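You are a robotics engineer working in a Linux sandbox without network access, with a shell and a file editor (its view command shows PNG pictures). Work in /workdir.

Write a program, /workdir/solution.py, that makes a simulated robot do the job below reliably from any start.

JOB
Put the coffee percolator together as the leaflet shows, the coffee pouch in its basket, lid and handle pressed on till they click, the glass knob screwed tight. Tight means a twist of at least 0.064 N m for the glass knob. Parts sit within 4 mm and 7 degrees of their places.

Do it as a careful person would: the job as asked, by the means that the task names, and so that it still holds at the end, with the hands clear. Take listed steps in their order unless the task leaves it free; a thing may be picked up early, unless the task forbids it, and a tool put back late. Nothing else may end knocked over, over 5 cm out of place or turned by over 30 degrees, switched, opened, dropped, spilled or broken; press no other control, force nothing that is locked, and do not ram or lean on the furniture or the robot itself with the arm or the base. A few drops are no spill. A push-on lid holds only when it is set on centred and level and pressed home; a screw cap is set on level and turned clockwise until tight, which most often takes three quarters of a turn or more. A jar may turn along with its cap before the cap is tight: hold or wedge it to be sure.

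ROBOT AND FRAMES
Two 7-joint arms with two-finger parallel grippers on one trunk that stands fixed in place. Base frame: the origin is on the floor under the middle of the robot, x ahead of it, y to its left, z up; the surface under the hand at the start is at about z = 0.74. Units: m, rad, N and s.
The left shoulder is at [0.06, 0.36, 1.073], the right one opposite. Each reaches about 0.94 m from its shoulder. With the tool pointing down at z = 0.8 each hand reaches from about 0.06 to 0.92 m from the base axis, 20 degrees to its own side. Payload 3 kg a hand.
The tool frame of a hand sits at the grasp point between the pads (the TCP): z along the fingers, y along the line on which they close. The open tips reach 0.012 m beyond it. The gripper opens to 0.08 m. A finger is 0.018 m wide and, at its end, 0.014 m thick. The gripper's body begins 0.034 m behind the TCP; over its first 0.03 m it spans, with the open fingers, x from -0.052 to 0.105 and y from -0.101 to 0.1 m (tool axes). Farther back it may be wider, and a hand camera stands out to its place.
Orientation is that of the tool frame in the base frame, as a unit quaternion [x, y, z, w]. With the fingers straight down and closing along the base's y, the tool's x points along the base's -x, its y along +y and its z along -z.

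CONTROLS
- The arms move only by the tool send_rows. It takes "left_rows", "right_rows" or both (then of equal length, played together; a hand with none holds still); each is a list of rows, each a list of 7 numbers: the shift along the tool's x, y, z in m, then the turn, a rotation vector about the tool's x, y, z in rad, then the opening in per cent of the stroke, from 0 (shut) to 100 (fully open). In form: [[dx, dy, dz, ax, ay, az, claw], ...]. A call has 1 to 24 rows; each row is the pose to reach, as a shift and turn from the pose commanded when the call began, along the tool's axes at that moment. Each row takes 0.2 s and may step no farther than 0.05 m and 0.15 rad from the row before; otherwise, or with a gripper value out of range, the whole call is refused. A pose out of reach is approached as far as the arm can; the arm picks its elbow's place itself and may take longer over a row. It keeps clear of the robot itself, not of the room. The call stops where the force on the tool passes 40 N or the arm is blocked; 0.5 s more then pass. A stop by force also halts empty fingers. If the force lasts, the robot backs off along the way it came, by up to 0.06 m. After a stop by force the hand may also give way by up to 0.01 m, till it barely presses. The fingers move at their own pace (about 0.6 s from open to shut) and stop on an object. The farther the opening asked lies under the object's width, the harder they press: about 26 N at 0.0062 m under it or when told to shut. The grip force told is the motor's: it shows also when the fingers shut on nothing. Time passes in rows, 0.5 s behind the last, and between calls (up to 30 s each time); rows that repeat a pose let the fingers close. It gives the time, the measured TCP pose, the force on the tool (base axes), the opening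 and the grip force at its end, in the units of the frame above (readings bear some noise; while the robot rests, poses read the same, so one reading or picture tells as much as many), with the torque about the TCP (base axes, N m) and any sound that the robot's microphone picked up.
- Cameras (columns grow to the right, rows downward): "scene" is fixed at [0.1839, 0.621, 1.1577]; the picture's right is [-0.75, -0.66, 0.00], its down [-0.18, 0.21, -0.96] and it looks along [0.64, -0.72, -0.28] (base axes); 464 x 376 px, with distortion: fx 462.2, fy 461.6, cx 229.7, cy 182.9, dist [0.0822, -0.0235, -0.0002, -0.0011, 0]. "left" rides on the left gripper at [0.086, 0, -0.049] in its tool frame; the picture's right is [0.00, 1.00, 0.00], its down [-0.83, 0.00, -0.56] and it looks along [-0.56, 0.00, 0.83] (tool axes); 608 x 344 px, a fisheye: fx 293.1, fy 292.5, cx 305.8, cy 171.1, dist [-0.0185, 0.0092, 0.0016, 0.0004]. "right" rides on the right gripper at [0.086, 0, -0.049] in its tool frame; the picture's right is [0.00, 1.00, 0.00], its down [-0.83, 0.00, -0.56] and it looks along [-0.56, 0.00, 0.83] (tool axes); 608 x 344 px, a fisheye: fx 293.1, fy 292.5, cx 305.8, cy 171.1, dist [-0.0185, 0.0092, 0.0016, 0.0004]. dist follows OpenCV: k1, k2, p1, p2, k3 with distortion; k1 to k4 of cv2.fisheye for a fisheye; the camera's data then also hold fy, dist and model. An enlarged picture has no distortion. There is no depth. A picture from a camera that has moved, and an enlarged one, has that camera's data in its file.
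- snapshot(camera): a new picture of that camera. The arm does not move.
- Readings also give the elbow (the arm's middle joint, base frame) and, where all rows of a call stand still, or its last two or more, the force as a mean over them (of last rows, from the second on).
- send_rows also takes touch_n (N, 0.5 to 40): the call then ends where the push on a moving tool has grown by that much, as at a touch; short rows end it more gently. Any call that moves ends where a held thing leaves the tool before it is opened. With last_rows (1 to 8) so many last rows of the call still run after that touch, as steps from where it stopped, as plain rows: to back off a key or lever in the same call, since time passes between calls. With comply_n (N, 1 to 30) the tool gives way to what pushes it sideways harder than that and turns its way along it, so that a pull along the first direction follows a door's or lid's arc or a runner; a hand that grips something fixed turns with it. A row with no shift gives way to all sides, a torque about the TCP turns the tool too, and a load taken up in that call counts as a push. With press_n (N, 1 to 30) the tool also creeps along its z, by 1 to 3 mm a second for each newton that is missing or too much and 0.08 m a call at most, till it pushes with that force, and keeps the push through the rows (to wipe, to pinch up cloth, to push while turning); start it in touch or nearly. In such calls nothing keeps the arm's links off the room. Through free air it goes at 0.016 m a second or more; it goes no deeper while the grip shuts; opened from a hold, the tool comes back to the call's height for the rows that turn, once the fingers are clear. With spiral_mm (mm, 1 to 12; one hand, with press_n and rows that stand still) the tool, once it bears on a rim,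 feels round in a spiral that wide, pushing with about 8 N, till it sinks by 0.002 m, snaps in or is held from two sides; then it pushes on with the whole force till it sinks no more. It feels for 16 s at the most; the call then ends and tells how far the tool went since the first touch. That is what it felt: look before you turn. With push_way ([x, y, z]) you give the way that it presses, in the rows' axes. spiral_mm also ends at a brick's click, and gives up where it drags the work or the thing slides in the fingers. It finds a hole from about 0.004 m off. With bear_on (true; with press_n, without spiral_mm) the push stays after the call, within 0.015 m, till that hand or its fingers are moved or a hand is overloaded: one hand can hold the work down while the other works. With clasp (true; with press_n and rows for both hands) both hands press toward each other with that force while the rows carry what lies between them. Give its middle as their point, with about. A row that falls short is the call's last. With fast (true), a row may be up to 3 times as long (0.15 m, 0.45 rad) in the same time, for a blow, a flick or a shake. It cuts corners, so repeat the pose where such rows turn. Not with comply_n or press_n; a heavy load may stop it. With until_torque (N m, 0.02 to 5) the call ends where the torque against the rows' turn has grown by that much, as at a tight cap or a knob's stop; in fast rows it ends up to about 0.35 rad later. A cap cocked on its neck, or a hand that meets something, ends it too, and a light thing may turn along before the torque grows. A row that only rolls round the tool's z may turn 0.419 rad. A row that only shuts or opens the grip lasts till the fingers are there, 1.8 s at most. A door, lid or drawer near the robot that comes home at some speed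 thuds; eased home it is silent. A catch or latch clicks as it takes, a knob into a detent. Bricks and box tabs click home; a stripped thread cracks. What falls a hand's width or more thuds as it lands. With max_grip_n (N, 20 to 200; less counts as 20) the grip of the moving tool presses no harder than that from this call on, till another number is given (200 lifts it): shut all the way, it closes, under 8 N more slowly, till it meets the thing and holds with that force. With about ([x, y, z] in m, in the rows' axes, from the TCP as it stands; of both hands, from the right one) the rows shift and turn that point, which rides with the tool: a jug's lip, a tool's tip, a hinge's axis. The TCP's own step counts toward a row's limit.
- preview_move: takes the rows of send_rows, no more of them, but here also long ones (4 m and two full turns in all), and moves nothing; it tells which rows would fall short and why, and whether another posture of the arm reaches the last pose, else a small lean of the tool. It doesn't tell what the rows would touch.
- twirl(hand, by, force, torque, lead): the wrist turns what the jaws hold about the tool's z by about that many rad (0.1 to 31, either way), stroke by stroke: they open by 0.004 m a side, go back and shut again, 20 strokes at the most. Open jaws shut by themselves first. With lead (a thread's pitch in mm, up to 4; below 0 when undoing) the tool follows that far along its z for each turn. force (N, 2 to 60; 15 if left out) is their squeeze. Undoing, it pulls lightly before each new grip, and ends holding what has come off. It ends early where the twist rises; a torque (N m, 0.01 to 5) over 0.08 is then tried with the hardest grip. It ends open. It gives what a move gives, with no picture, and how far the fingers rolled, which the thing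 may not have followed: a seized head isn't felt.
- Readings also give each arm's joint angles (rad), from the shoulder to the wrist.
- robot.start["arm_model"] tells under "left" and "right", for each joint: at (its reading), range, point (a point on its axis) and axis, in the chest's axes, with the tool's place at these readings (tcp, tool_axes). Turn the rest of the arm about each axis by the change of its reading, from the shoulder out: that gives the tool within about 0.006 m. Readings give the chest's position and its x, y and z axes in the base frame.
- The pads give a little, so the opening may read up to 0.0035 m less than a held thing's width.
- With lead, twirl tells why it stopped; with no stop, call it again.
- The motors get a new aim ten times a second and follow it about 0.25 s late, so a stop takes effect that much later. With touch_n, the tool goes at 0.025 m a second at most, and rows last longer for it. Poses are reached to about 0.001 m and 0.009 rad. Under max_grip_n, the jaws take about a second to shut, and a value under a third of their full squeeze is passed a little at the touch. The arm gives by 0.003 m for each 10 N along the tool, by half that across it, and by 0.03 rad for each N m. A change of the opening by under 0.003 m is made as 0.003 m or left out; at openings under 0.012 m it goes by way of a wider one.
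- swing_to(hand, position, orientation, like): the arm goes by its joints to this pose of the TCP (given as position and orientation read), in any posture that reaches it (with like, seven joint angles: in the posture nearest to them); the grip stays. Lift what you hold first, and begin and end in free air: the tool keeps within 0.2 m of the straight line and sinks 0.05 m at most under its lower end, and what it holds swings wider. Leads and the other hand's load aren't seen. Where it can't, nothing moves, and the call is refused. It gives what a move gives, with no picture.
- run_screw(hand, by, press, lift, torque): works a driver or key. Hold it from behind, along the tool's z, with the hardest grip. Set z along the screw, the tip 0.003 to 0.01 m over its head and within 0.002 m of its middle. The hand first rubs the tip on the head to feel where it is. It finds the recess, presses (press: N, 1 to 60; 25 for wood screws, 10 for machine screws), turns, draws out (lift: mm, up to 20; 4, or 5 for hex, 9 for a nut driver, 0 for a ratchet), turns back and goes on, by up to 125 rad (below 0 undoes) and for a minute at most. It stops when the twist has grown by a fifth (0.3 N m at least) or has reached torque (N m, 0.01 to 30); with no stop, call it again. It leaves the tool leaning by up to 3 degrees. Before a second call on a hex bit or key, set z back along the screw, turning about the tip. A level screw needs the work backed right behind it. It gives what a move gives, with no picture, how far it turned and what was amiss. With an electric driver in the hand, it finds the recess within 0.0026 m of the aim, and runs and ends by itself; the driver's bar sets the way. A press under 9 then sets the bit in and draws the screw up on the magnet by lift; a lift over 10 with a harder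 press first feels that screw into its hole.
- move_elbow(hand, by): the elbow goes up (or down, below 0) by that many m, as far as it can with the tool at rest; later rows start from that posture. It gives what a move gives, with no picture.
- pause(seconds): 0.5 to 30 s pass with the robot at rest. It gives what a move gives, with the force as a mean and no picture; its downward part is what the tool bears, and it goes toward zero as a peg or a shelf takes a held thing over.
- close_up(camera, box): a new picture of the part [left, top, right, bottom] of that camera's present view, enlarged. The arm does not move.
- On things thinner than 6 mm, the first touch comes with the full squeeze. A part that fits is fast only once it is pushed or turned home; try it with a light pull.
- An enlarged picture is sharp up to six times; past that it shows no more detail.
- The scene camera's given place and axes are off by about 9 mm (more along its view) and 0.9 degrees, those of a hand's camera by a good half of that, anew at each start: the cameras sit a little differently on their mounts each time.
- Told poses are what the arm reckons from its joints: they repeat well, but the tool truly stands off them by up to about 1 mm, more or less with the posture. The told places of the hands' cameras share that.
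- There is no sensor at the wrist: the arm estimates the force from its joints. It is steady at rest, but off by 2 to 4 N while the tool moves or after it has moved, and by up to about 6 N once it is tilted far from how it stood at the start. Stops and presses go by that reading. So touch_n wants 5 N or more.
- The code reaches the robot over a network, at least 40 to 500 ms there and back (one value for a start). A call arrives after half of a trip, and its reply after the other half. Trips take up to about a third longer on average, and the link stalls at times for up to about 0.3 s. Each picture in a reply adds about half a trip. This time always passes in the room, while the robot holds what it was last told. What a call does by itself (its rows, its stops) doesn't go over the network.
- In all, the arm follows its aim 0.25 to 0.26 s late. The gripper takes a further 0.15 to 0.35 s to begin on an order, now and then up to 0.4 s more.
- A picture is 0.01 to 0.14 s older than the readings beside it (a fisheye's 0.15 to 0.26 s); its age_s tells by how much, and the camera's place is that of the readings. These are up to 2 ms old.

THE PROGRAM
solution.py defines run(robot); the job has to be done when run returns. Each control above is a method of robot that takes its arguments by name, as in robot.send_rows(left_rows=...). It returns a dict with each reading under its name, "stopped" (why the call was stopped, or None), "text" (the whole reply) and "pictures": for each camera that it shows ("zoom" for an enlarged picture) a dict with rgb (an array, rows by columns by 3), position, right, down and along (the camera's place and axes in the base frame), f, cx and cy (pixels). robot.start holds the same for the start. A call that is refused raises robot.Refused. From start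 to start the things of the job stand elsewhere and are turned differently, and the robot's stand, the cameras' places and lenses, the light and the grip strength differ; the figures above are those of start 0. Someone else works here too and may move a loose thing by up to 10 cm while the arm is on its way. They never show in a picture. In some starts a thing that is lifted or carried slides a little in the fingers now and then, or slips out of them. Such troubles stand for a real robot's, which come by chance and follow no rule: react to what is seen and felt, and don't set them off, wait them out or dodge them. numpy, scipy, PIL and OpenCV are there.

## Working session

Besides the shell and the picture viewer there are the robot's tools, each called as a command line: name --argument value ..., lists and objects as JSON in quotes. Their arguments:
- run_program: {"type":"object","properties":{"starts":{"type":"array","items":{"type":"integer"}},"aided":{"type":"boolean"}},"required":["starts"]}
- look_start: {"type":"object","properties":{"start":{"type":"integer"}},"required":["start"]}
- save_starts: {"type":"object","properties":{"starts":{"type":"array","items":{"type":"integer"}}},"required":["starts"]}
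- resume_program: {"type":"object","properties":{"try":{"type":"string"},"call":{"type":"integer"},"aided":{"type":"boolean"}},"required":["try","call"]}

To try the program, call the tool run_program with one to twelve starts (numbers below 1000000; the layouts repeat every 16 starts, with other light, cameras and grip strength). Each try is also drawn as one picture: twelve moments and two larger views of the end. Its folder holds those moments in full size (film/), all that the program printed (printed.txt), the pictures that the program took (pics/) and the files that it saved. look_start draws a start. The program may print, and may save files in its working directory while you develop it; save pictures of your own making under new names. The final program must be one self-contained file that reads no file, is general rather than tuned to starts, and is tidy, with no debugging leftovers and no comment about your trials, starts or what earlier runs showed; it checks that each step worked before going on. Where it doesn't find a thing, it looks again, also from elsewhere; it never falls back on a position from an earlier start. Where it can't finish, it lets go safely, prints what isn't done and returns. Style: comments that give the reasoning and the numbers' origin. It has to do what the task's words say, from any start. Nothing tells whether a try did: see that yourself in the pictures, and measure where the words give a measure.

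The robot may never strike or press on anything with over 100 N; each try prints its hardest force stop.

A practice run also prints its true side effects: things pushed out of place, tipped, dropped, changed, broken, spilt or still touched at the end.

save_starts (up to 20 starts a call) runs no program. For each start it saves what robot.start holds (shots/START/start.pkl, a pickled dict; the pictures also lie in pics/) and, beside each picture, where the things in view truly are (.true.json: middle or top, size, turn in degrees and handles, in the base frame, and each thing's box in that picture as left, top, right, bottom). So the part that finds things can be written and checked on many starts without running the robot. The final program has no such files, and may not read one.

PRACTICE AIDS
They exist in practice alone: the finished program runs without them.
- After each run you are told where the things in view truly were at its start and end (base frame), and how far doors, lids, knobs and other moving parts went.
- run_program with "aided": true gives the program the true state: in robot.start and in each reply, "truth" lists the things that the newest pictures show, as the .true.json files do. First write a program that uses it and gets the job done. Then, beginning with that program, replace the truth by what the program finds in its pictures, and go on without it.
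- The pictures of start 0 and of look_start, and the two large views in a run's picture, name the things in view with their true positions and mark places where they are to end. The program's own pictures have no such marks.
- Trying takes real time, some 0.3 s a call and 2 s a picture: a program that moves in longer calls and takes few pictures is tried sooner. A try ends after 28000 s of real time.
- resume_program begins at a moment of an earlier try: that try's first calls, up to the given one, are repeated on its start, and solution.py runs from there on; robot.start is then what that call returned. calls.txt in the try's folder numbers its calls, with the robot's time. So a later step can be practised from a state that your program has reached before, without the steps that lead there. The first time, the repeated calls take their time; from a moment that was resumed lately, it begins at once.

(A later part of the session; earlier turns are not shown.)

```bash
cd /workdir && sed -n 520,980p solution.py
```

```text
def face(part, place):
    """Points that have the part's colour: on its face or, if it lies, along its axis."""
    if place.lies():
        return np.linspace(place.along(0.1 * part.shape.height), place.along(0.9 * part.shape.height), 10)
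    return place.foot + ring(*np.array(part.face) * MM, 10)


def sightings(view, covered, part, spots, fallen):
    """The likeliest places of the part among these spots of the table, in one wide view. The
    pixels that other parts cover, and the shadows at their edges, are left out."""
    member = part.colour(*view.colours) * (1 - cv2.dilate(covered, disc(3)))
    near = cv2.dilate(member, np.ones((5, 5)))
    peaks = []
    for rest in resting_places(part, fallen):
        marks = face(part, rest)
        # Two of the marks are enough to rule out nearly all of the table.
        likely = spots[sample(near, view.pixels(spots + marks[2::5, None])).max(axis=0) > 0.5]
        likely = likely[view.shows(likely + marks.mean(axis=0))]
        share = sample(member, view.pixels(likely + marks[:, None])).mean(axis=0)
        likely, share = likely[share > 0.55], share[share > 0.55]  # most of the face has the colour
        # Within a tile of 5 cm the same edges show, so they are worked out once for it.
        tiles = np.floor(likely[:, :2] / 0.05) @ [1000, 1]
        for tile in np.unique(tiles):
            inside = tiles == tile
            centre = likely[inside].mean(axis=0)
            points, ways = part.shape.edges(rest.moved(centre), view.eye, (part.shape.radius + part.shape.height) / 14)
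            scores = share[inside] * view.support(points, ways, likely[inside] - centre, 3 * MM)
            best = scores.argmax()
            peaks.append((scores[best], share[inside][best], rest.moved(likely[inside][best])))
    found = []
    for _, share, place in sorted(peaks, key=lambda peak: -peak[0]):
        # Some wood shows round a real part; a drawing on the leaflet has only paper round it.
        around = at_height(middle(part, place), TABLE) + ring(part.shape.radius + 0.01, 0, 16)
        on_wood = sample(1 - view.grey, view.pixels(around)).mean() > 0.2
        if on_wood and len(found) < 5 and all(gap(place.foot, other.foot) > 0.015 for other in found):
            lean = 0.15 if place.lies() else 0.0  # about one step of the resting places
            reach = 3 * MM + lean * part.shape.height / 2
            place = fit([view], part.shape, place, (5 * MM, 5 * MM, 4 * MM), lean, reach=reach)
            shown = view.shows(part.shape.edges(place, view.eye, 3 * MM)[0]).mean()
            found.append(replace(place, match=place.match * share * shown))
    return found


# ----------------------------------------------------------------------------------- hands


class Mishap(Exception):
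    """A step went wrong, in a way that a new look and a new try may mend."""


# From the task: the camera's place and axes in the tool frame, and how far the tips stand out.
CAMERA = np.array([0.086, 0.0, -0.049])
CAMERA_AXES = unit(np.array([[0, 1, 0], [-0.83, 0, -0.56], [-0.56, 0, 0.83]]))
TIPS = 0.012
# From the arm's model: the wrist lies behind the TCP and off the tool's axis, and at most so
# far from the shoulder.
WRIST_BEHIND, WRIST_ASIDE, STRETCH = 0.207, 0.088, 0.719
# By the pictures the forearm ends in a housing this far beside the wrist, toward the other arm.
HOUSING = 0.08


@dataclass(frozen=True)
class Pose:
    """Where the TCP is and how the hand is held. At yaw 0 the fingers point down with the
    camera on the robot's side. tilt swings the tips away from the camera's side, and roll
    lowers one finger. The yaw isn't wrapped, so it also tells how the wrist is wound."""
    position: np.ndarray
    yaw: float
    tilt: float = 0.0
    roll: float = 0.0

    @cached_property
    def axes(self):
        return Rotation.from_euler("ZXY", [self.yaw, self.roll, np.pi - self.tilt]).as_matrix()

    def angles(self):
        return np.array([self.yaw, self.tilt, self.roll])

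    def moved(self, shift):
        return replace(self, position=self.position + shift)

    def outward(self, points):
        """Points of the tool frame in the base frame."""
        return self.position + points @ self.axes.T

    def inward(self, points):
        return (points - self.position) @ self.axes

    def putting(self, point, target):
        """The hand held like this, with this point of the tool frame at the target."""
        return self.moved(target - self.outward(point))

    def way_to(self, goal, step):
        """Poses at even steps to the goal. Turns of 0.1 rad keep within the rows' limit, also
        in a long call about a changing axis."""
        shift, spin = goal.position - self.position, goal.angles() - self.angles()
        count = int(max(np.linalg.norm(shift) / step, np.abs(spin).sum() / 0.1)) + 1
        return [Pose(self.position + share * shift, *(self.angles() + share * spin))
                for share in np.arange(1, count + 1) / count]


def hand_boxes(opening):
    """The hand as boxes in the tool frame, each by two corners in mm. The first five, which
    are pads, fingers and palm, are those that the camera can see."""
    y = opening / 2 / MM
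    return MM * np.array([[(-9, y, -9), (9, y + 15, 12)], [(-9, -y - 15, -9), (9, -y, 12)],
                          [(-11, y, -40), (11, y + 27, -9)], [(-11, -y - 27, -40), (11, -y, -9)],
                          [(-20, -104, -110), (20, 104, -35)],
                          [(-54, -16, -88), (-29, 16, -43)],  # the box behind the palm
                          [(20, -14, -100), (110, 14, -62)], [(76, -14, -75), (98, 14, -45)],  # the camera
                          [(-48, -90, -WRIST_BEHIND / MM), (48, 90, -110)]])


@lru_cache(maxsize=None)
def hand_skin(opening):
    faces = []
    for low, high in hand_boxes(opening):
        lines = [np.linspace(a, b, int((b - a) / (2 * SKIN)) + 2) for a, b in zip(low, high)]
        points = np.array(list(product(*lines)))
        faces.append(points[(np.isclose(points, low) | np.isclose(points, high)).any(axis=1)])
    return np.vstack(faces)


def hand_screen(pose, opening):
    def hides(points, eye):
        start = pose.inward(eye)
        # Grown by 1.5 mm, lest a finger's own outline be taken for a part's.
        boxes = hand_boxes(opening)[:5, :, None] + np.array([-1.5 * MM, 1.5 * MM])[:, None, None]
        crossings = (boxes - start) / (pose.inward(points) - start + 1e-12)
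        enter, leave = crossings.min(axis=1).max(axis=-1), crossings.max(axis=1).min(axis=-1)
        return ((enter < leave) & (enter < 1) & (leave > 0)).any(axis=0)
    return hides


# The under side of a ball as thick as the forearm: its radius of 55 mm, and 15 mm for how the
# wrist shifts with the elbow's place.
FOREARM = np.vstack([ring(0.07 * np.sin(a), -0.07 * np.cos(a), int(40 * np.sin(a)) + 1)
                     for a in np.linspace(0, np.pi / 2, 9)])


class Arm:
    """One arm, its camera and what it holds."""

    def __init__(self, robot, name):
        self.robot, self.name, self.side = robot, name, 1 if name == "left" else -1
        self.shoulder = np.array([0.06, 0.36 * self.side, 1.073])
        self.lens = robot.start["pictures"][name]
        self.mount, self.calibrated = np.zeros(6), False
        self.pose, self.opening = Pose(np.zeros(3), 0.0), 0.08
        # The part held, the pose and width of its grip, its place and skin in the tool frame.
        self.part = self.taken = self.span = self.hold = self.load = None
        self.clicked = False  # whether a catch has been heard to take
        self.read(robot.start)

    def read(self, reply):
        yaw, roll, pitch = Rotation.from_quat(reply[self.name + "_orientation"]).as_euler("ZXY")
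        self.pose = Pose(np.array(reply[self.name + "_position"]), self.pose.yaw + wrap(yaw - self.pose.yaw),
                         wrap(np.pi - pitch), roll)
        self.width = reply[self.name + "_width"]
        self.clicked |= "snap" in reply["text"].partition("heard")[2]
        if self.part and self.width < self.span / 2:
            part, self.part = self.part, None
            raise Mishap(f"the {part.name} is not in the fingers")

    # -- what it can reach

    def azimuth(self, point):
        return bearing(point - self.shoulder)

    def yaws(self, point):
        """The hand's yaws at a point, in steps of 15 degrees. By the arm's model the last joint
        goes 164 degrees either way from a middle that lies 45 degrees inward."""
        return self.azimuth(point) + np.radians(-45 * self.side + np.arange(-150, 151, 15))

    def wrist(self, pose):
        behind = pose.outward(-WRIST_BEHIND * UP)
        inward = self.shoulder - behind
        return behind + WRIST_ASIDE * unit(inward - (inward @ pose.axes[:, 2]) * pose.axes[:, 2])

    def spare_reach(self, pose):
        return STRETCH - np.linalg.norm(self.wrist(pose) - self.shoulder)

    def reaches(self, pose):
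        """Whether it can take this pose near the table. The wrist doesn't bend far enough for
        a hand that points away from the shoulder by over 43 degrees."""
        outward = pose.axes[:, 2] @ heading(self.azimuth(pose.position))
        return self.spare_reach(pose) > 5 * MM and outward < np.sin(np.radians(43))

    def within_reach(self, pose, spare):
        """The pose, drawn back toward the shoulder if it leaves less reach than this to spare."""
        return pose.moved(min(0.0, self.spare_reach(pose) - spare) * heading(self.azimuth(pose.position)))

    def works_at(self, pot):
        """Whether it can hold the longest part upright over a pot here, with reach to spare."""
        return self.spare_reach(Pose(pot.along(POT.shape.height + STEM.grip + 0.03), 0.0)) > 0.02

    def skin(self, pose, opening):
        """Points on hand and forearm. The elbow is always up, so the straight line from the
        wrist to the shoulder is the lowest that the forearm can be."""
        wrist = self.wrist(pose)
        back = unit(self.shoulder - wrist)
        housing = wrist + HOUSING * self.side * unit(np.cross(back, pose.axes[:, 2]))
        balls = [end + FOREARM + k * 0.06 * back for end in (wrist, housing) for k in range(4)]
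        return np.vstack([pose.outward(hand_skin(round(opening, 3))), *balls])

    def body(self, pose):
        """The same with the load."""
        if not self.part:
            return self.skin(pose, self.opening)
        return np.vstack([self.skin(pose, self.span), pose.outward(self.load)])

    # -- moves

    def send(self, poses, **options):
        """One call through these poses. The rows count from the measured pose while the arm
        adds them to the commanded one, so each call also takes out the error of the last."""
        rows = [[*self.pose.inward(pose.position), *Rotation.from_matrix(self.pose.axes.T @ pose.axes).as_rotvec(),
                 100 * self.opening / 0.08] for pose in poses]
        reply = self.robot.send_rows(**{self.name + "_rows": np.array(rows).tolist()}, **options)
        self.read(reply)
        return reply

    def follow(self, goals, step=0.04):
        """Go through free air by way of these poses, in calls of at most 24 rows."""
        goals, end = list(goals), goals[-1]
        for _ in range(10):
            rows, last = [], self.pose
            while goals and len(rows) < 24:
                rows += last.way_to(goals[0], step)
                last = goals.pop(0) if len(rows) <= 24 else last
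            stopped = self.send(rows[:24])["stopped"]
            if stopped:
                raise Mishap(f"the {self.name} arm stopped: {stopped}")
            if not goals and np.linalg.norm(self.pose.position - end.position) < 4 * MM:
                return
            goals = goals or [end]
        raise Mishap(f"the {self.name} arm fell short")

    def settle(self, goal, tolerance):
        """Go to a pose close by, exactly; with a load, it is its foot that counts. Play in the
        joints leaves some 0.5 mm after each move, by chance, so it may take a few tries."""
        point = self.hold.foot if self.part else np.zeros(3)
        self.follow([goal], 0.02)
        for _ in range(6):
            if gap(self.pose.outward(point), goal.outward(point)) < tolerance:
                return
            self.send([self.pose.putting(point, goal.outward(point))])

    def feel(self, z, force=8, step=4 * MM):
        """Go straight down to this height of the TCP, or till the push has grown by force. The
        reading is off by up to 4 N on the move, so less than twice that would stop on nothing."""
        rows = self.pose.way_to(replace(self.pose, position=at_height(self.pose.position, z)), step)
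        for first in range(0, len(rows), 24):
            if self.send(rows[first:first + 24], touch_n=force)["stopped"]:
                break

    def rise(self, height):
        self.follow([self.within_reach(self.pose.moved(height * UP), 0.003)], 0.02)

    def unwind(self):
        """Back to the posture of the start, with the elbow up. The arm picks its elbow's place
        itself, and over many moves that drifts till a joint is at its end."""
        self.read(self.robot.swing_to(hand=self.name, position=self.pose.position.tolist(),
                                      orientation=Rotation.from_matrix(self.pose.axes).as_quat().tolist(),
                                      like=list(self.robot.start["arm_model"][self.name]["at"])))

    def set_jaws(self, opening, **options):
        self.opening = opening
        self.send([self.pose], **options)

    def grip(self, part, place, skin, span):
        """Shut on the part, which is that wide there. The soft pouch gets the lightest grip."""
        self.set_jaws(0.0, max_grip_n=20 if part is POUCH else 200)
        # By the task the pads give by 3.5 mm, and the pouch gives by a tenth of its width.
        if not -0.0035 - span / 10 < self.width - span < 0.003 or self.width < 0.001:
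            raise Mishap(f"the fingers shut on {self.width / MM:.0f} mm, which isn't the {part.name}")
        self.note_grip(part, place, skin, span)

    def note_grip(self, part, place, skin, span):
        self.part, self.taken, self.span = part, self.pose, span
        self.note_hold(place, skin)

    def note_hold(self, place, skin):
        self.hold, self.load = Place(self.pose.inward(place.foot), place.axis @ self.pose.axes), self.pose.inward(skin)

    def held(self, pose=None):
        """Where the load is, with the hand where it is or at this pose."""
        pose = pose or self.pose
        return Place(pose.outward(self.hold.foot), pose.axes @ self.hold.axis)

    def upright(self, foot, yaw):
        """The pose that holds the part upright with its foot at this point."""
        x, y, z = self.hold.axis
        return Pose(foot, yaw, np.arctan2(-x, -z), np.arcsin(y)).putting(self.hold.foot, foot)

    def release(self):
        self.part = None
        self.set_jaws(gape(self.span))

    # -- pictures

    def zoom(self, box):
        """A view of this box of the camera's picture."""
        picture = self.robot.close_up(camera=self.name, box=[int(edge) for edge in box])["pictures"]["zoom"]
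        return View(picture, self.mount, hand_screen(self.pose, self.width))

    def rest(self):
        """A fisheye's picture is up to 0.26 s old and the arm still swings after a move."""
        self.read(self.robot.pause(seconds=0.5))

    def look(self, points, margin):
        """An enlarged picture of these points with a margin round them."""
        x, y, z = ((self.pose.inward(points) - CAMERA) @ CAMERA_AXES.T).T
        # A fisheye puts a point as far from the picture's middle as its angle from the axis.
        pixels = self.lens["f"] * np.arctan2(np.hypot(x, y), z)[:, None] * unit(np.column_stack([x, y]))
        low, high = pixels.min(axis=0), pixels.max(axis=0)
        size = np.array(self.lens["rgb"].shape[1::-1])
        # Under 29 pixels to each side the picture would be enlarged over six times.
        half = np.clip((high - low).max() / 2 + self.lens["f"] * margin / z.mean(), 29, size.min() / 2)
        centre = np.clip((low + high) / 2 + [self.lens["cx"], self.lens["cy"]], half, size - half)
        return self.zoom([*(centre - half), *(centre + half)])


def gape(span):
    """How far the jaws open round a thing this wide: 8 mm to each side."""
    return min(0.08, span + 0.016)


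# ----------------------------------------------------------------------------------- table


class Relief:
    """How high some points stand over the table, as a map, grown by a margin."""

    CELL, CORNER, SIZE = 3 * MM, np.array([0.2, -0.9]), np.array([330, 560])

    def __init__(self, points, margin):
        heights = np.zeros(self.SIZE[::-1], np.float32)
        x, y = np.clip(np.round(self.cells(points)).astype(int), 0, self.SIZE - 1).T
        np.maximum.at(heights, (y, x), points[:, 2] - TABLE + margin)
        self.heights = cv2.dilate(heights, disc((margin + SKIN / 2) / self.CELL))

    def cells(self, points):
        return (points[:, :2] - self.CORNER) / self.CELL

    def headroom(self, points):
        """How far these points could go down before one meets something."""
        return (points[:, 2] - TABLE - sample(self.heights, self.cells(points))).min()


@dataclass(frozen=True)
class Grasp:
    """direct: held like this, the part can go on to the pot or, if it has fallen, be stood up."""
    arm: Arm
    pose: Pose
    opening: float
    direct: bool
    cost: float


# The hand's tilts. Beyond them the camera or the box behind the palm comes down to the table.
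TILTS = np.radians([0, 10, -10, 18, -18, 26, -26, 34, -34, -42])
# What it costs to pass other things this close, and to set a part down and take it anew.
CROWDING = ((0.02, 0.0), (0.01, 1.0), (0.005, 3.0), (0.002, 12.0))
RELAY = 6.0
BETWEEN = np.array([0.64, 0.0])  # the middle of where both hands reach, pointing down
# How far over the table from its shoulder a hand gets: pointing down, leaning, and with the stem.
NEAR, FAR, FARTHEST = 0.79, 0.87, 0.97


def awkwardness(arm, pose, tilt, play):
    """Best is a hand at this tilt with reach to spare, little play between jaws and part, and
    the wrist not wound up."""
    return (5 * abs(pose.tilt - tilt) + 10 * abs(pose.roll) + 50 * max(0, 0.05 - arm.spare_reach(pose)) + 50 * play
            + 0.3 * abs(pose.yaw - arm.azimuth(pose.position)))


def wall_grips(arm, pot, height):
    """The ways to hold the open pot, with one finger inside. Near the rim its wall is 48.2 mm
    out and leans by 0.048 rad. Like the next two, this gives poses and openings."""
    for yaw, side, tilt in product(arm.yaws(pot.foot), (1, -1), TILTS[:5]):
        wall = pot.along(height) + 0.0482 * heading(yaw + side * np.pi / 2)
        yield Pose(wall, yaw, tilt, 0.048 * side), gape(POT.width)


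def standing_grips(arm, part, place, tilts):
    """A leaning hand holds the part higher up, so that the pads' corners keep as clear as ever."""
    for yaw, tilt in product(arm.yaws(place.foot), tilts):
        pose = Pose(np.zeros(3), yaw, tilt)
        rise = -pose.outward(pad_corners(0))[:, 2].min() - TIPS
        yield pose.moved(place.along(part.grip + rise)), gape(part.width)


def lying_grips(arm, part, place, *choices):
    """The choices are: how far from its foot it is taken; the hand's yaw against its axis, which
    may be askew since the jaws turn it as they shut; the hand's tilt; and its roll."""
    yaws = arm.yaws(place.foot)
    for along, spin, tilt, roll in product(*choices):
        # The tips stay 2 mm over the table, and have to get 3 mm under its axis.
        if place.along(along)[2] < TABLE + 5 * MM:
            continue
        yaw = yaws.mean() + wrap(bearing(place.axis) + spin - yaws.mean())
        # Askew, the pads meet it by their edges, up to 17 mm from the TCP. If one of them passes
        # its end, the other one flicks it away.
        if yaws[0] <= yaw <= yaws[-1] and min(along, part.shape.height - along) > 0.008 + 0.032 * abs(np.sin(spin)):
            pose, opening = Pose(place.along(along), yaw, tilt, roll), gape(part.width) + 0.03 * abs(np.sin(spin))
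            rise = max(-3 * MM, TABLE + 2 * MM - pose.outward(pad_corners(opening))[:, 2].min())
            yield pose.moved(rise / pose.axes[2, 2] * pose.axes[:, 2]), opening


def hoeing(hold, yaw, point):
    """The pose that holds the stem out like a hoe, with the lower edge of its foot at the point.
    The hand leans as far as it can, 42 degrees; the foot's cone then stands about upright."""
    pose = Pose(np.zeros(3), yaw, np.radians(42))
    down = pose.inward(-UP)
    return pose.putting(hold.foot + STEM.shape.radius * unit(down - (down @ hold.axis) * hold.axis), point)


@lru_cache(maxsize=None)
def pad_corners(opening):
    return np.array([corner for box in hand_boxes(opening)[:2] for corner in product(*box.T)])


class Table:
    """What is known to stand where, and the ways and grips that keep clear of it."""

    def __init__(self, arms):
        self.arms = arms
        self.places = {}  # of the pot and of the parts that lie loose
        self.yaw = 0.0    # of the pot's pin
        self.fitted = []
        self.walls = np.zeros((0, 3))  # the tops of all else: leaflet, stove, other people's things
        self.strangers = Relief(self.walls, 0.0)  # the walls as they were before anything could fall
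        self.front = 0.0
        self.duds = []    # sightings that a close look didn't bear out

    def without(self, part):
        table = copy(self)
        table.places = {other: place for other, place in self.places.items() if other is not part}
        return table

    def seat(self, part):
        """The part's place on the pot."""
        out = PIN_OUT if part is HANDLE else 0.0
        return Place(self.places[POT].along(part.seat) + out * heading(self.yaw), UP)

    def skin(self, part):
        skins = [part.shape.surface(self.places[part])]
        if part is POT:
            skins += [self.tube_skin(), *(inner.shape.surface(self.seat(inner)) for inner in self.fitted)]
        return np.vstack(skins)

    def tube_skin(self):
        centres, _, radii = tubes(self.places[POT], self.yaw)
        return np.vstack([centres + radii * way for way in (UP, -UP, *ring(1, 0, 8))])

    def obstacles(self):
        return np.vstack([self.walls, *(self.skin(part) for part in self.places)])
```

```bash
cd /workdir && sed -n 980,1420p solution.py
```

```text
    def distance(self, points):
        """The level distance from the nearer shoulder."""
        return np.min([gap(points, arm.shoulder) for arm in self.arms], axis=0)

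    def screens(self):
        return [part.shape.screen(place) for part, place in self.places.items()]

    # -- from wide views

    def survey(self, views):
        """Find the front edge, the pot, the loose parts and the walls anew."""
        self.front = np.median([front_edge(view) for view in views])
        near = TABLE_SPOTS[self.distance(TABLE_SPOTS) < FARTHEST]
        self.places, covered = {}, [np.zeros(view.light.shape[:2], np.float32) for view in views]
        # A small part looks like a piece of a big one, so the big ones claim their pixels first.
        # Sightings with under 0.6 of their edges, and fallen parts, have to wait for a second round.
        for fallen, part in product((False, True), (POT, LID, BASKET, STEM, POUCH, PLATE, KNOB, HANDLE, SPRING)):
            if part in self.fitted or part in self.places:
                continue
            # The stem's weight is in its foot, so it can lie with its middle out over the edge.
            spots = near[near[:, 0] > self.front - (0.03 if fallen and part is STEM else 0.0)]
            seen = [(view, place) for view, mask in zip(views, covered)
                    for place in sightings(view, mask, part, spots, fallen)]
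            place = max((replace(place, match=self.credit(part, view, place, seen)) for view, place in seen),
                        key=lambda place: place.match, default=None)
            if not place or place.match < (0.3 if fallen or part is POT else 0.6):
                continue
            if part is POT:
                self.yaw = pot_yaw(views, place)
            self.places[part] = at_rest(part, place)
            covered = [np.maximum(mask, view.silhouette(self.skin(part))) for view, mask in zip(views, covered)]
        self.walls = walls(views, covered, self.front)

    def credit(self, part, view, place, seen):
        """A sighting counts for more where another view has it too, and for less where it has
        misled before or where something else has stood from the start."""
        def same(other):
            return gap(middle(part, place), middle(part, other)) < 0.02

        second = max((other.match for source, other in seen if source is not view and same(other)), default=0.0)
        doubts = sum(name is part and same(dud) for name, dud in self.duds)
        doubts += self.strangers.headroom(at_height(middle(part, place), TABLE)[None]) < 0
        return (place.match + second / 2) * 0.6 ** doubts

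    def sure_of(self, part):
        """Whether it was sighted well enough. Nothing else looks like the pot, even with its lid on."""
        return part in self.places and self.places[part].match > (0.5 if part is POT else 0.75)

    # -- plans

    def handhold(self, part):
        """What the fingers shut on to take the part: the closed pot goes by its lid or knob."""
        return self.fitted[-1] if part is POT and LID in self.fitted else part

    def direct_grips(self, arm, part):
        """The ways to hold a part so that it can go on to the pot or, if it has fallen, be stood
        up; and the ways to hold the pot."""
        place, top = self.places[part], self.handhold(part)
        if top is POT:  # with the basket in, only the tips find room, 2.5 mm over the plate
            return wall_grips(arm, place, PLATE.seat + 4.5 * MM + TIPS if BASKET in self.fitted else POT.grip)
        if part is POT:
            return standing_grips(arm, top, self.seat(top), TILTS)
        # To come upright, a lying part has to have its top on the camera's side. The handle is
        # fitted by the right hand, held level. The others are stood on the table, which the hand
        # only gets near enough to if it leans the other way now.
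        if part is HANDLE:
            fits = place.lies() and arm.name == "right"
            return lying_grips(arm, part, place, [part.waist], [np.pi], [0], [0]) if fits else ()
        if place.lies():
            return lying_grips(arm, part, place, [part.waist], [np.pi], TILTS[TILTS > 0.3], [0])
        fits = POT in self.places and arm.works_at(self.places[POT])
        return standing_grips(arm, part, place, [0]) if fits else ()

    def relay_grips(self, arm, part):
        """The ways to hold a part just to move it."""
        place = self.places[part]
        if part is POT:
            return ()
        if not place.lies():
            return standing_grips(arm, part, place, TILTS)
        # A long part in a tight spot may have to be taken by an end, askew, or with a rolled hand.
        ends = [share * part.shape.height for share in (0.27, 0.85) if part in (STEM, HANDLE)]
        spins = np.add.outer([0, np.pi], [0, 0.25, -0.25, 0.5, -0.5]).ravel()
        return lying_grips(arm, part, place, [part.waist, *ends], spins, TILTS, (0, 0.2, -0.2))

    def offers(self, part, direct):
        """The grasps that are in reach, cheapest first, before crowding is counted."""
        snug = gape(self.handhold(part).width)
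        tilt = max(TILTS) if direct and part is not HANDLE and self.places[part].lies() else 0.0
        grips, extra = (self.direct_grips, 0.0) if direct else (self.relay_grips, RELAY)
        grasps = [Grasp(arm, pose, opening, direct, extra + awkwardness(arm, pose, tilt, opening - snug))
                  for arm in self.arms if arm.calibrated
                  for pose, opening in grips(arm, part) if arm.reaches(pose)]
        return sorted(grasps, key=lambda grasp: grasp.cost)

    def grasp(self, part, limit=np.inf, relay=True):
        """The cheapest way to take the part that is clear and costs less than limit, or None."""
        best, reliefs = None, []
        for direct in (True, False):
            for offer in self.offers(part, direct) if direct or relay and limit > RELAY else ():
                if offer.cost >= limit:
                    break
                if not reliefs:
                    points = self.without(part).obstacles()
                    points = np.vstack([points, self.tube_skin()]) if part is POT else points
                    reliefs = [(Relief(points, margin), extra) for margin, extra in CROWDING]
                skin = offer.arm.skin(offer.pose, offer.opening)
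                cost = offer.cost + next((extra for relief, extra in reliefs if relief.headroom(skin) > 0), np.inf)
                if cost < limit:
                    best, limit = replace(offer, cost=cost), cost
        return best

    def outliers(self):
        """The loose parts that only a leaning hand gets at, if any does. The stem, which is to
        rake them in, doesn't count."""
        return [part for part, place in self.places.items()
                if part not in (POT, STEM) and self.distance(middle(part, place)) > NEAR]

    def stroke(self, arm, part):
        """The poses between which this hand, holding the stem, draws in a part that is about as
        far off as the fingers get, or farther; or None. The foot passes 5 mm over the table."""
        centre = at_height(middle(part, self.places[part]), TABLE + 5 * MM)
        if part not in self.outliers() or self.distance(centre) < FAR - 0.02:
            return None
        hold = Place(STEM.grip * UP, -UP) if STEM in self.places else arm.hold
        hoe = STEM.shape.surface(hold)
        own, others = Relief(self.skin(part), 2 * MM), Relief(self.without(STEM).without(part).obstacles(), 2 * MM)
        for aside in sorted(np.linspace(-0.8, 0.8, 17), key=abs):
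            yaw = arm.azimuth(centre) + aside
            behind = (hoeing(hold, yaw, centre + out * heading(yaw)) for out in np.arange(0, 0.2, 2 * MM))
            start = next(pose for pose in behind if own.headroom(pose.outward(hoe)) > 0)
            end = hoeing(hold, yaw, centre - (gap(centre, arm.shoulder) - FAR + 0.04) * heading(yaw))
            bodies = (np.vstack([arm.skin(pose, STEM.width), pose.outward(hoe)]) for pose in end.way_to(start, 0.01))
            if arm.reaches(start) and all(others.headroom(body) > 0 for body in bodies):
                return start, end
        return None

    def rakes(self, part):
        """Whether the hand that would take the stem can draw the part in with it."""
        grasp = STEM in self.places and not self.places[STEM].lies() and self.grasp(STEM, relay=False)
        return grasp and self.stroke(grasp.arm, part)

    def served(self, which=all):
        """Whether all hands, or any, work at the pot."""
        return which(arm.works_at(self.places[POT]) for arm in self.arms)

    def room(self):
        """How far the loose parts keep from the pot's axis."""
        return min((gap(self.places[POT].foot, place.along(end)) for part, place in self.places.items()
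                    if part is not POT for end in (0, part.shape.height)), default=np.inf)

    def crowd(self):
        """The loose parts that lie between the hands, from the middle outward."""
        apart = {part: gap(middle(part, place), BETWEEN) for part, place in self.places.items() if part is not POT}
        return sorted((part for part in apart if apart[part] < 0.2), key=apart.get)

    def movable(self, part, test):
        """Whether the part can be taken and set down such that the table then passes the test."""
        grasp = self.grasp(part)
        if not grasp:
            return False
        arm = copy(grasp.arm)
        arm.pose = grasp.pose
        arm.note_grip(part, self.places[part], self.skin(part), self.handhold(part).width)
        return self.without(part).berth(arm, arm.pose, arm.pose.position, test) is not None

    def berth(self, arm, model, wish, suits):
        """A pose like the model, as near as can be to a wished point, that sets the held part on
        a free spot such that suits approves of the table as it would then be. Or None."""
        part, relief = arm.part, Relief(self.obstacles(), 0.015)
        centre, lies = middle(part, arm.hold), arm.held(model).lies()
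        # Down till the part stands on the table, or the hand is 2 mm over it.
        lowest = min(model.outward(arm.load)[:, 2].min(), arm.skin(model, arm.span)[:, 2].min() - 2 * MM)
        # The table is known to be there before the robot, and between the things that stand on it.
        sides = [-0.25, 0.25, arm.taken.outward(centre)[1], *(place.foot[1] for place in self.places.values())]
        spots = at_height([0.72, 0.0], model.outward(centre)[2] + TABLE - lowest) + grid((0.18, 0.6, 0), 0.015)
        spots = spots[(spots[:, 1] > min(sides) - 0.05) & (spots[:, 1] < max(sides) + 0.01)]
        for spot in spots[np.argsort(gap(spots, wish))]:
            for yaw in sorted(arm.yaws(spot), key=lambda yaw: abs(yaw - model.yaw)):
                pose = replace(model, yaw=yaw).putting(centre, spot)
                load = pose.outward(arm.load)
                base = load[load[:, 2] < load[:, 2].min() + 0.03]
                if relief.headroom(load) < -3 * MM or base[:, 0].min() < self.front + 0.015:
                    break
                if arm.reaches(pose) and relief.headroom(arm.skin(pose, gape(arm.span))) > -3 * MM:
                    if suits(self.after(arm, pose)):
                        return pose
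                    if not lies:  # it stands the same at any yaw
                        break
        return None

    def after(self, arm, pose):
        """The table as it is once the held part has been let go at this pose."""
        table = copy(self)
        table.places = {**self.places, arm.part: at_rest(arm.part, replace(arm.held(pose), match=1.0), free=True)}
        if arm.part is POT:
            table.yaw += pose.yaw - arm.taken.yaw
        return table

    def route(self, arm, goal):
        """The way to the goal, each pose raised till hand and load are clear. A load stays low,
        so that it takes no harm if it slips; an empty hand goes over the top of any part."""
        def placed(pose, z):
            return arm.within_reach(replace(pose, position=at_height(pose.position, z)), 0.004)

        def need(pose, z):
            return z + 0.01 - relief.headroom(arm.body(placed(pose, z)))

        relief = Relief(self.obstacles(), 0.015)
        poses = [arm.pose, *arm.pose.way_to(goal, 0.02)]
        floor = TABLE if arm.part else TABLE + KNOB.seat + KNOB.shape.height + 0.02
        heights = [max(floor, min(poses[0].position[2], pose.position[2])) for pose in poses]
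        # The arm cuts corners, so it is up a step early and stays up a step late.
        sinks = 0.03 * np.maximum(np.abs(np.subtract.outer(*[np.arange(len(poses))] * 2)) - 1, 0)
        # A pose that is out of reach is drawn in, the more so the lower it is. That may bring it
        # over other things, so it is checked again once it has been raised.
        for _ in range(2):
            heights = np.maximum(heights, (list(map(need, poses, heights)) - sinks).max(axis=1))
        end = max(goal.position[2], need(goal, goal.position[2]))
        return list(map(placed, [poses[0], *poses, goal, goal], [heights[0], *heights, heights[-1], end]))


def front_edge(view):
    """The x of the table's front edge: the best straight line across the view near the robot."""
    line = np.array([0.52, view.eye[1], TABLE]) + grid((0, 0.12, 0), 6 * MM)
    shifts = grid((0.08, 0, 0), 2 * MM)
    return line[0, 0] + shifts[view.support(line, np.tile([0, 1, 0], (len(line), 1)), shifts, 4 * MM).argmax(), 0]


def walls(views, covered, front):
    """The tops of whatever is neither table nor a known part. Each such patch counts as a convex
    block, as high as the level at which the views see wood through it."""
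    unknown = [view.grey * (1 - cv2.dilate(known, disc(8))) for view, known in zip(views, covered)]
    bare = [1 - cv2.morphologyEx(view.grey, cv2.MORPH_CLOSE, disc(10)) for view in views]

    def seen(masks, points):
        return np.any([(sample(mask, view.pixels(points)) > 0.5) & view.shows(points)
                       for view, mask in zip(views, masks)], axis=0)

    spots = np.array([0.8, -0.1, TABLE]) + grid((0.3, 0.78, 0), 6 * MM)  # all that a hand can pass over
    rising = (spots[:, 0] > front + 0.01) & seen(unknown, spots) & ~seen(bare, spots)
    taken = rising.astype(np.uint8).reshape(len(np.unique(spots[:, 0])), -1)
    for _ in range(13):  # to 1.0 m, the top of the leaflet
        spots[rising, 2] += 0.02
        rising[rising] = ~seen(bare, spots[rising])
    for outline in cv2.findContours(taken, cv2.RETR_EXTERNAL, cv2.CHAIN_APPROX_SIMPLE)[0]:
        inside = cv2.fillConvexPoly(np.zeros_like(taken), cv2.convexHull(outline), 1).ravel() > 0
        spots[inside, 2] = spots[inside, 2].max()
        if spots[inside, 0].min() > 0.8 and spots[inside, 2].max() > 0.95:
            # What stands so tall at the back is a leaflet. It leans back by 30 degrees; 26 are counted on.
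            depth = 6 * MM * np.cumsum(inside.reshape(taken.shape), axis=0).ravel()
            spots[inside, 2] = np.minimum(spots[inside, 2], TABLE + 0.02 + 2 * depth[inside])
    return spots[spots[:, 2] > TABLE]


# ------------------------------------------------------------------------------------- job


SEEN = 0.35         # a close look finds at least this share of the edges of a part that is there
SEATED = 0.8        # on the pot it takes more: what lies under a part has up to 0.7 of its edges
HOVER = 0.07        # from this high over its grip, a part is in the middle of the hand's picture
OVER_POT = 0.99     # the same height for the top of the pot
# What is wished for when a thing is set down, and what will do: how far the parts keep from
# the pot's axis, and how much the next grasp costs.
ROOMS = (0.16, 0.145, 0.13, 0.115, 0.1, 0.0)
LIMITS = (1.3, RELAY, np.inf)
# The right hand brings the handle level from its own side, so the pin is to face that way.
HANDLE_YAW = np.radians(-105)
STROKE = 2.4        # of the wrist on the knob: as much as fits slowly into the rows of one call


def below(z):
    """A screen for all that lies under this height."""
    return lambda points, eye: points[:, 2] < z


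class Job:
    def __init__(self, robot):
        self.robot = robot
        self.arms = self.left, self.right = Arm(robot, "left"), Arm(robot, "right")
        self.table = Table(self.arms)
        # numpy raises ValueError where a picture holds nothing to measure.
        self.troubles = (Mishap, robot.Refused, ValueError)

    def clicked(self):
        return self.left.clicked or self.right.clicked

    # -- getting about

    def park(self, arm):
        """Before its shoulder and over everything, out of the other arm's way."""
        home = Pose(np.array([0.45, 0.43 * arm.side, 1.06]), 0.0)
        if np.linalg.norm(arm.pose.position - home.position) > 0.01:
            arm.follow(self.table.route(arm, home))
            arm.unwind()

    def go(self, arm, goal):
        """To the goal, or as low over it as is clear."""
        self.park(self.left if arm is self.right else self.right)
        arm.follow(self.table.route(arm, goal))

    def descend(self, arm, z):
        """Down to a height at which nothing should be in the way."""
        if arm.pose.position[2] > z + MM:
            arm.feel(z)
        if arm.pose.position[2] > z + 3 * MM:
            raise Mishap(f"the {arm.name} hand met something on its way down")

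    def by_nearness(self):
        """The arms, the one nearer to the pot first."""
        return sorted(self.arms, key=lambda arm: gap(arm.shoulder, self.table.places[POT].foot))

    def yaw_at_pot(self, arm, wish, spare=0):
        """The nearest yaw that the hand can take there, with spare steps left to turn clockwise."""
        return min(arm.yaws(self.table.places[POT].foot)[spare:], key=lambda yaw: abs(wrap(yaw - wish)))

    # -- looking

    def search(self, *parts):
        """Look over the whole table, and from other places too till the pot and these parts are
        found for sure. From 35 cm up, four views that are 23 cm apart show most of it twice."""
        table, views = self.table, []
        for x, shift in ((0.67, 0.0), (0.62, 0.11), (0.70, -0.08)):
            for arm, ys in ((self.left, (0.27, 0.04)), (self.right, (-0.19, -0.42))):
                for y in ys:
                    self.go(arm, arm.within_reach(Pose(np.array([x, y + shift, 1.09]), 0.0, -0.25), 0.02))
                    arm.rest()
                    height, width = arm.lens["rgb"].shape[:2]
                    views.append(arm.zoom([(width - height) / 2, 0, (width + height) / 2, height]))
            table.survey(views)
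            if all(part in table.fitted or table.sure_of(part) for part in (POT, *parts)):
                break
        if POT not in table.places:
            raise Mishap("the pot is nowhere to be seen")

    def look_in_pot(self, part):
        """Settle whether the part is in its place. One that slipped may have dropped there."""
        if part not in self.table.fitted:
            self.table.fitted.append(part)
        if self.is_seated(self.by_nearness()[0], part):
            self.table.places.pop(part, None)
        else:
            self.table.fitted.remove(part)

    def calibrate(self, arm):
        """The cameras sit up to 6 mm off their told places, and the bores leave half a
        millimetre. The pot's rim, seen from all sides and two heights, tells the error."""
        pot, views = self.table.places[POT], []
        for spin, z, x, y in ((0, 1.04, 0, 0.06), (0, 1.04, 0, -0.06), (0, 0.95, 0, 0), (1.4, 0.98, 0.03, 0),
                              (2.8, 0.95, 0, 0), (2.8, 1.04, 0.03, 0), (1.4, 1.04, 0, 0)):
            pose = Pose(at_height(pot.foot, z), arm.azimuth(pot.foot) - arm.side * spin)
            self.go(arm, arm.within_reach(pose.moved(pose.axes @ [x, y, 0]), 0.02))
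            arm.rest()
            views.append(arm.look(pot.foot + RIM, 0.012))
        mount, pot, miss = calibrate(views, POT.shape, pot, [below(TABLE + POT.grip)])
        if miss > 1.5 * MM:
            raise Mishap(f"the {arm.name} camera's views of the pot differ by {miss / MM:.0f} mm")
        arm.mount, arm.calibrated, self.table.places[POT] = mount, True, pot

    def find(self, arm, part):
        """Measure a part on the table from where the hand is."""
        place = self.table.places[part]
        arm.rest()
        view = arm.look(part.shape.surface(place), 0.015)
        if part is POT:
            self.find_pot(view)
            return self.table.places[POT]
        centre, screens = middle(part, place), self.table.without(part).screens()
        spans = (0.015, 0.015, 0.01 if part is STEM and place.lies() else 0.0)

        def best(guesses):
            """In a near tie, as between the two ends of the spring, it lies as was thought."""
            results = [locate([view], part.shape, guess, spans, 0.08 if guess.lies() else 0.0, screens)
                       for guess in guesses]
            return max(results, key=lambda result: result.match + 0.03 * result.axis @ place.axis)

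        # From afar, a lying part has ends that look alike and a rough bearing, and the small
        # spring looks the same any way up. Seen as it truly is, it has 0.9 of its edges.
        spins = np.add.outer([0, np.pi], [0, 0.12, -0.12]).ravel() if place.lies() else [0]
        found = best(place.turned(spin, centre) for spin in spins)
        if part is SPRING and found.match < 0.86:
            found = best([found, *(rest.moved(at_height(centre, TABLE)) for rest in resting_places(part, True))])
        # Stray edges pass more easily for those of a rough part, and wood grain for the handle's.
        if found.match < (0.55 if part in ROUGH else 0.5 if part is HANDLE else SEEN):
            self.table.duds.append((part, place))
            raise Mishap(f"the {part.name} is not where it was seen")
        self.table.places[part] = at_rest(part, found)
        return self.table.places[part]

    def find_pot(self, view, screens=()):
        """Measure the pot by its rim, or by the lid that covers it. The height is left as
        measured: the errors of a view drop out between things that were measured in it."""
        table = self.table
        top = LID if LID in table.fitted else POT
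        if KNOB in table.fitted:
            screens = [*screens, KNOB.shape.screen(table.seat(KNOB))]
        found = locate([view], top.shape, table.seat(top), (0.012, 0.012, 2 * MM),
                       screens=[below(TABLE + POT.grip), *screens])
        if found.match < SEEN:
            raise Mishap(f"the {top.name} is not where it was seen")
        table.places[POT] = at_rest(POT, found)
        return Place(found.along(-top.seat), UP)

    def measure_load(self, arm):
        """Measure the held part, which may have slid in the fingers or swung round between the
        pads. Near the pot and the table the hand has room to make up for a lean of 0.1 rad."""
        part, guess = arm.part, arm.held()
        view = arm.look(part.shape.surface(guess), 0.012)
        if part in ROUGH:
            tries = [locate([view], part.shape, guess.moved(-slide * UP), (3 * MM, 3 * MM, 0))
                     for slide in np.linspace(0, 0.015, 6)]
        else:
            tries = [locate([view], part.shape, arm.held(replace(arm.pose, tilt=arm.pose.tilt + swing)),
                            (8 * MM, 8 * MM, 0.01), 0.04) for swing in np.linspace(-0.45, 0.45, 7)]
        held = max(tries, key=lambda place: place.match)
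        if part in ROUGH:
            # Only its line of sight is sure. The fingers take a part within 1.5 mm, so it has slid
            # down that line only if it would else be nearer to the camera than that.
            sight, level, back = middle(part, held) - view.eye, heading(arm.pose.yaw), guess.foot - held.foot
            held = held.moved(sight * max(back[2] / sight[2], (back @ level - 1.5 * MM) / (sight @ level)))
        if held.match >= SEEN:
            arm.note_hold(held, part.shape.surface(held))
        if held.match < SEEN or held.axis @ guess.axis < np.cos(0.1):
            raise Mishap(f"the {part.name} hangs askew in the fingers")

    def is_seated(self, arm, part):
        """Look, if need be from a second side, whether the part sits in its place."""
        table = self.table
        for swing in (0.0, 2.0):
            yaw = self.yaw_at_pot(arm, (table.yaw + np.pi if part is HANDLE else arm.pose.yaw) + swing)
            # The deeper it lies in the pot, the steeper the look has to be.
            over = at_height(table.seat(part).foot, OVER_POT) + (0.03 if part in (STEM, SPRING) else 0) * heading(yaw)
            self.go(arm, arm.within_reach(Pose(over, yaw), 0.01))
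            arm.rest()
            try:
                pot = self.find_pot(arm.look(table.places[POT].foot + RIM, 0.012))
            except Mishap:
                continue
            seat = table.seat(part).moved((pot.foot[2] - TABLE) * UP)
            screens = [other.shape.screen(table.seat(other)) for other in (POT, *table.fitted) if other is not part]
```

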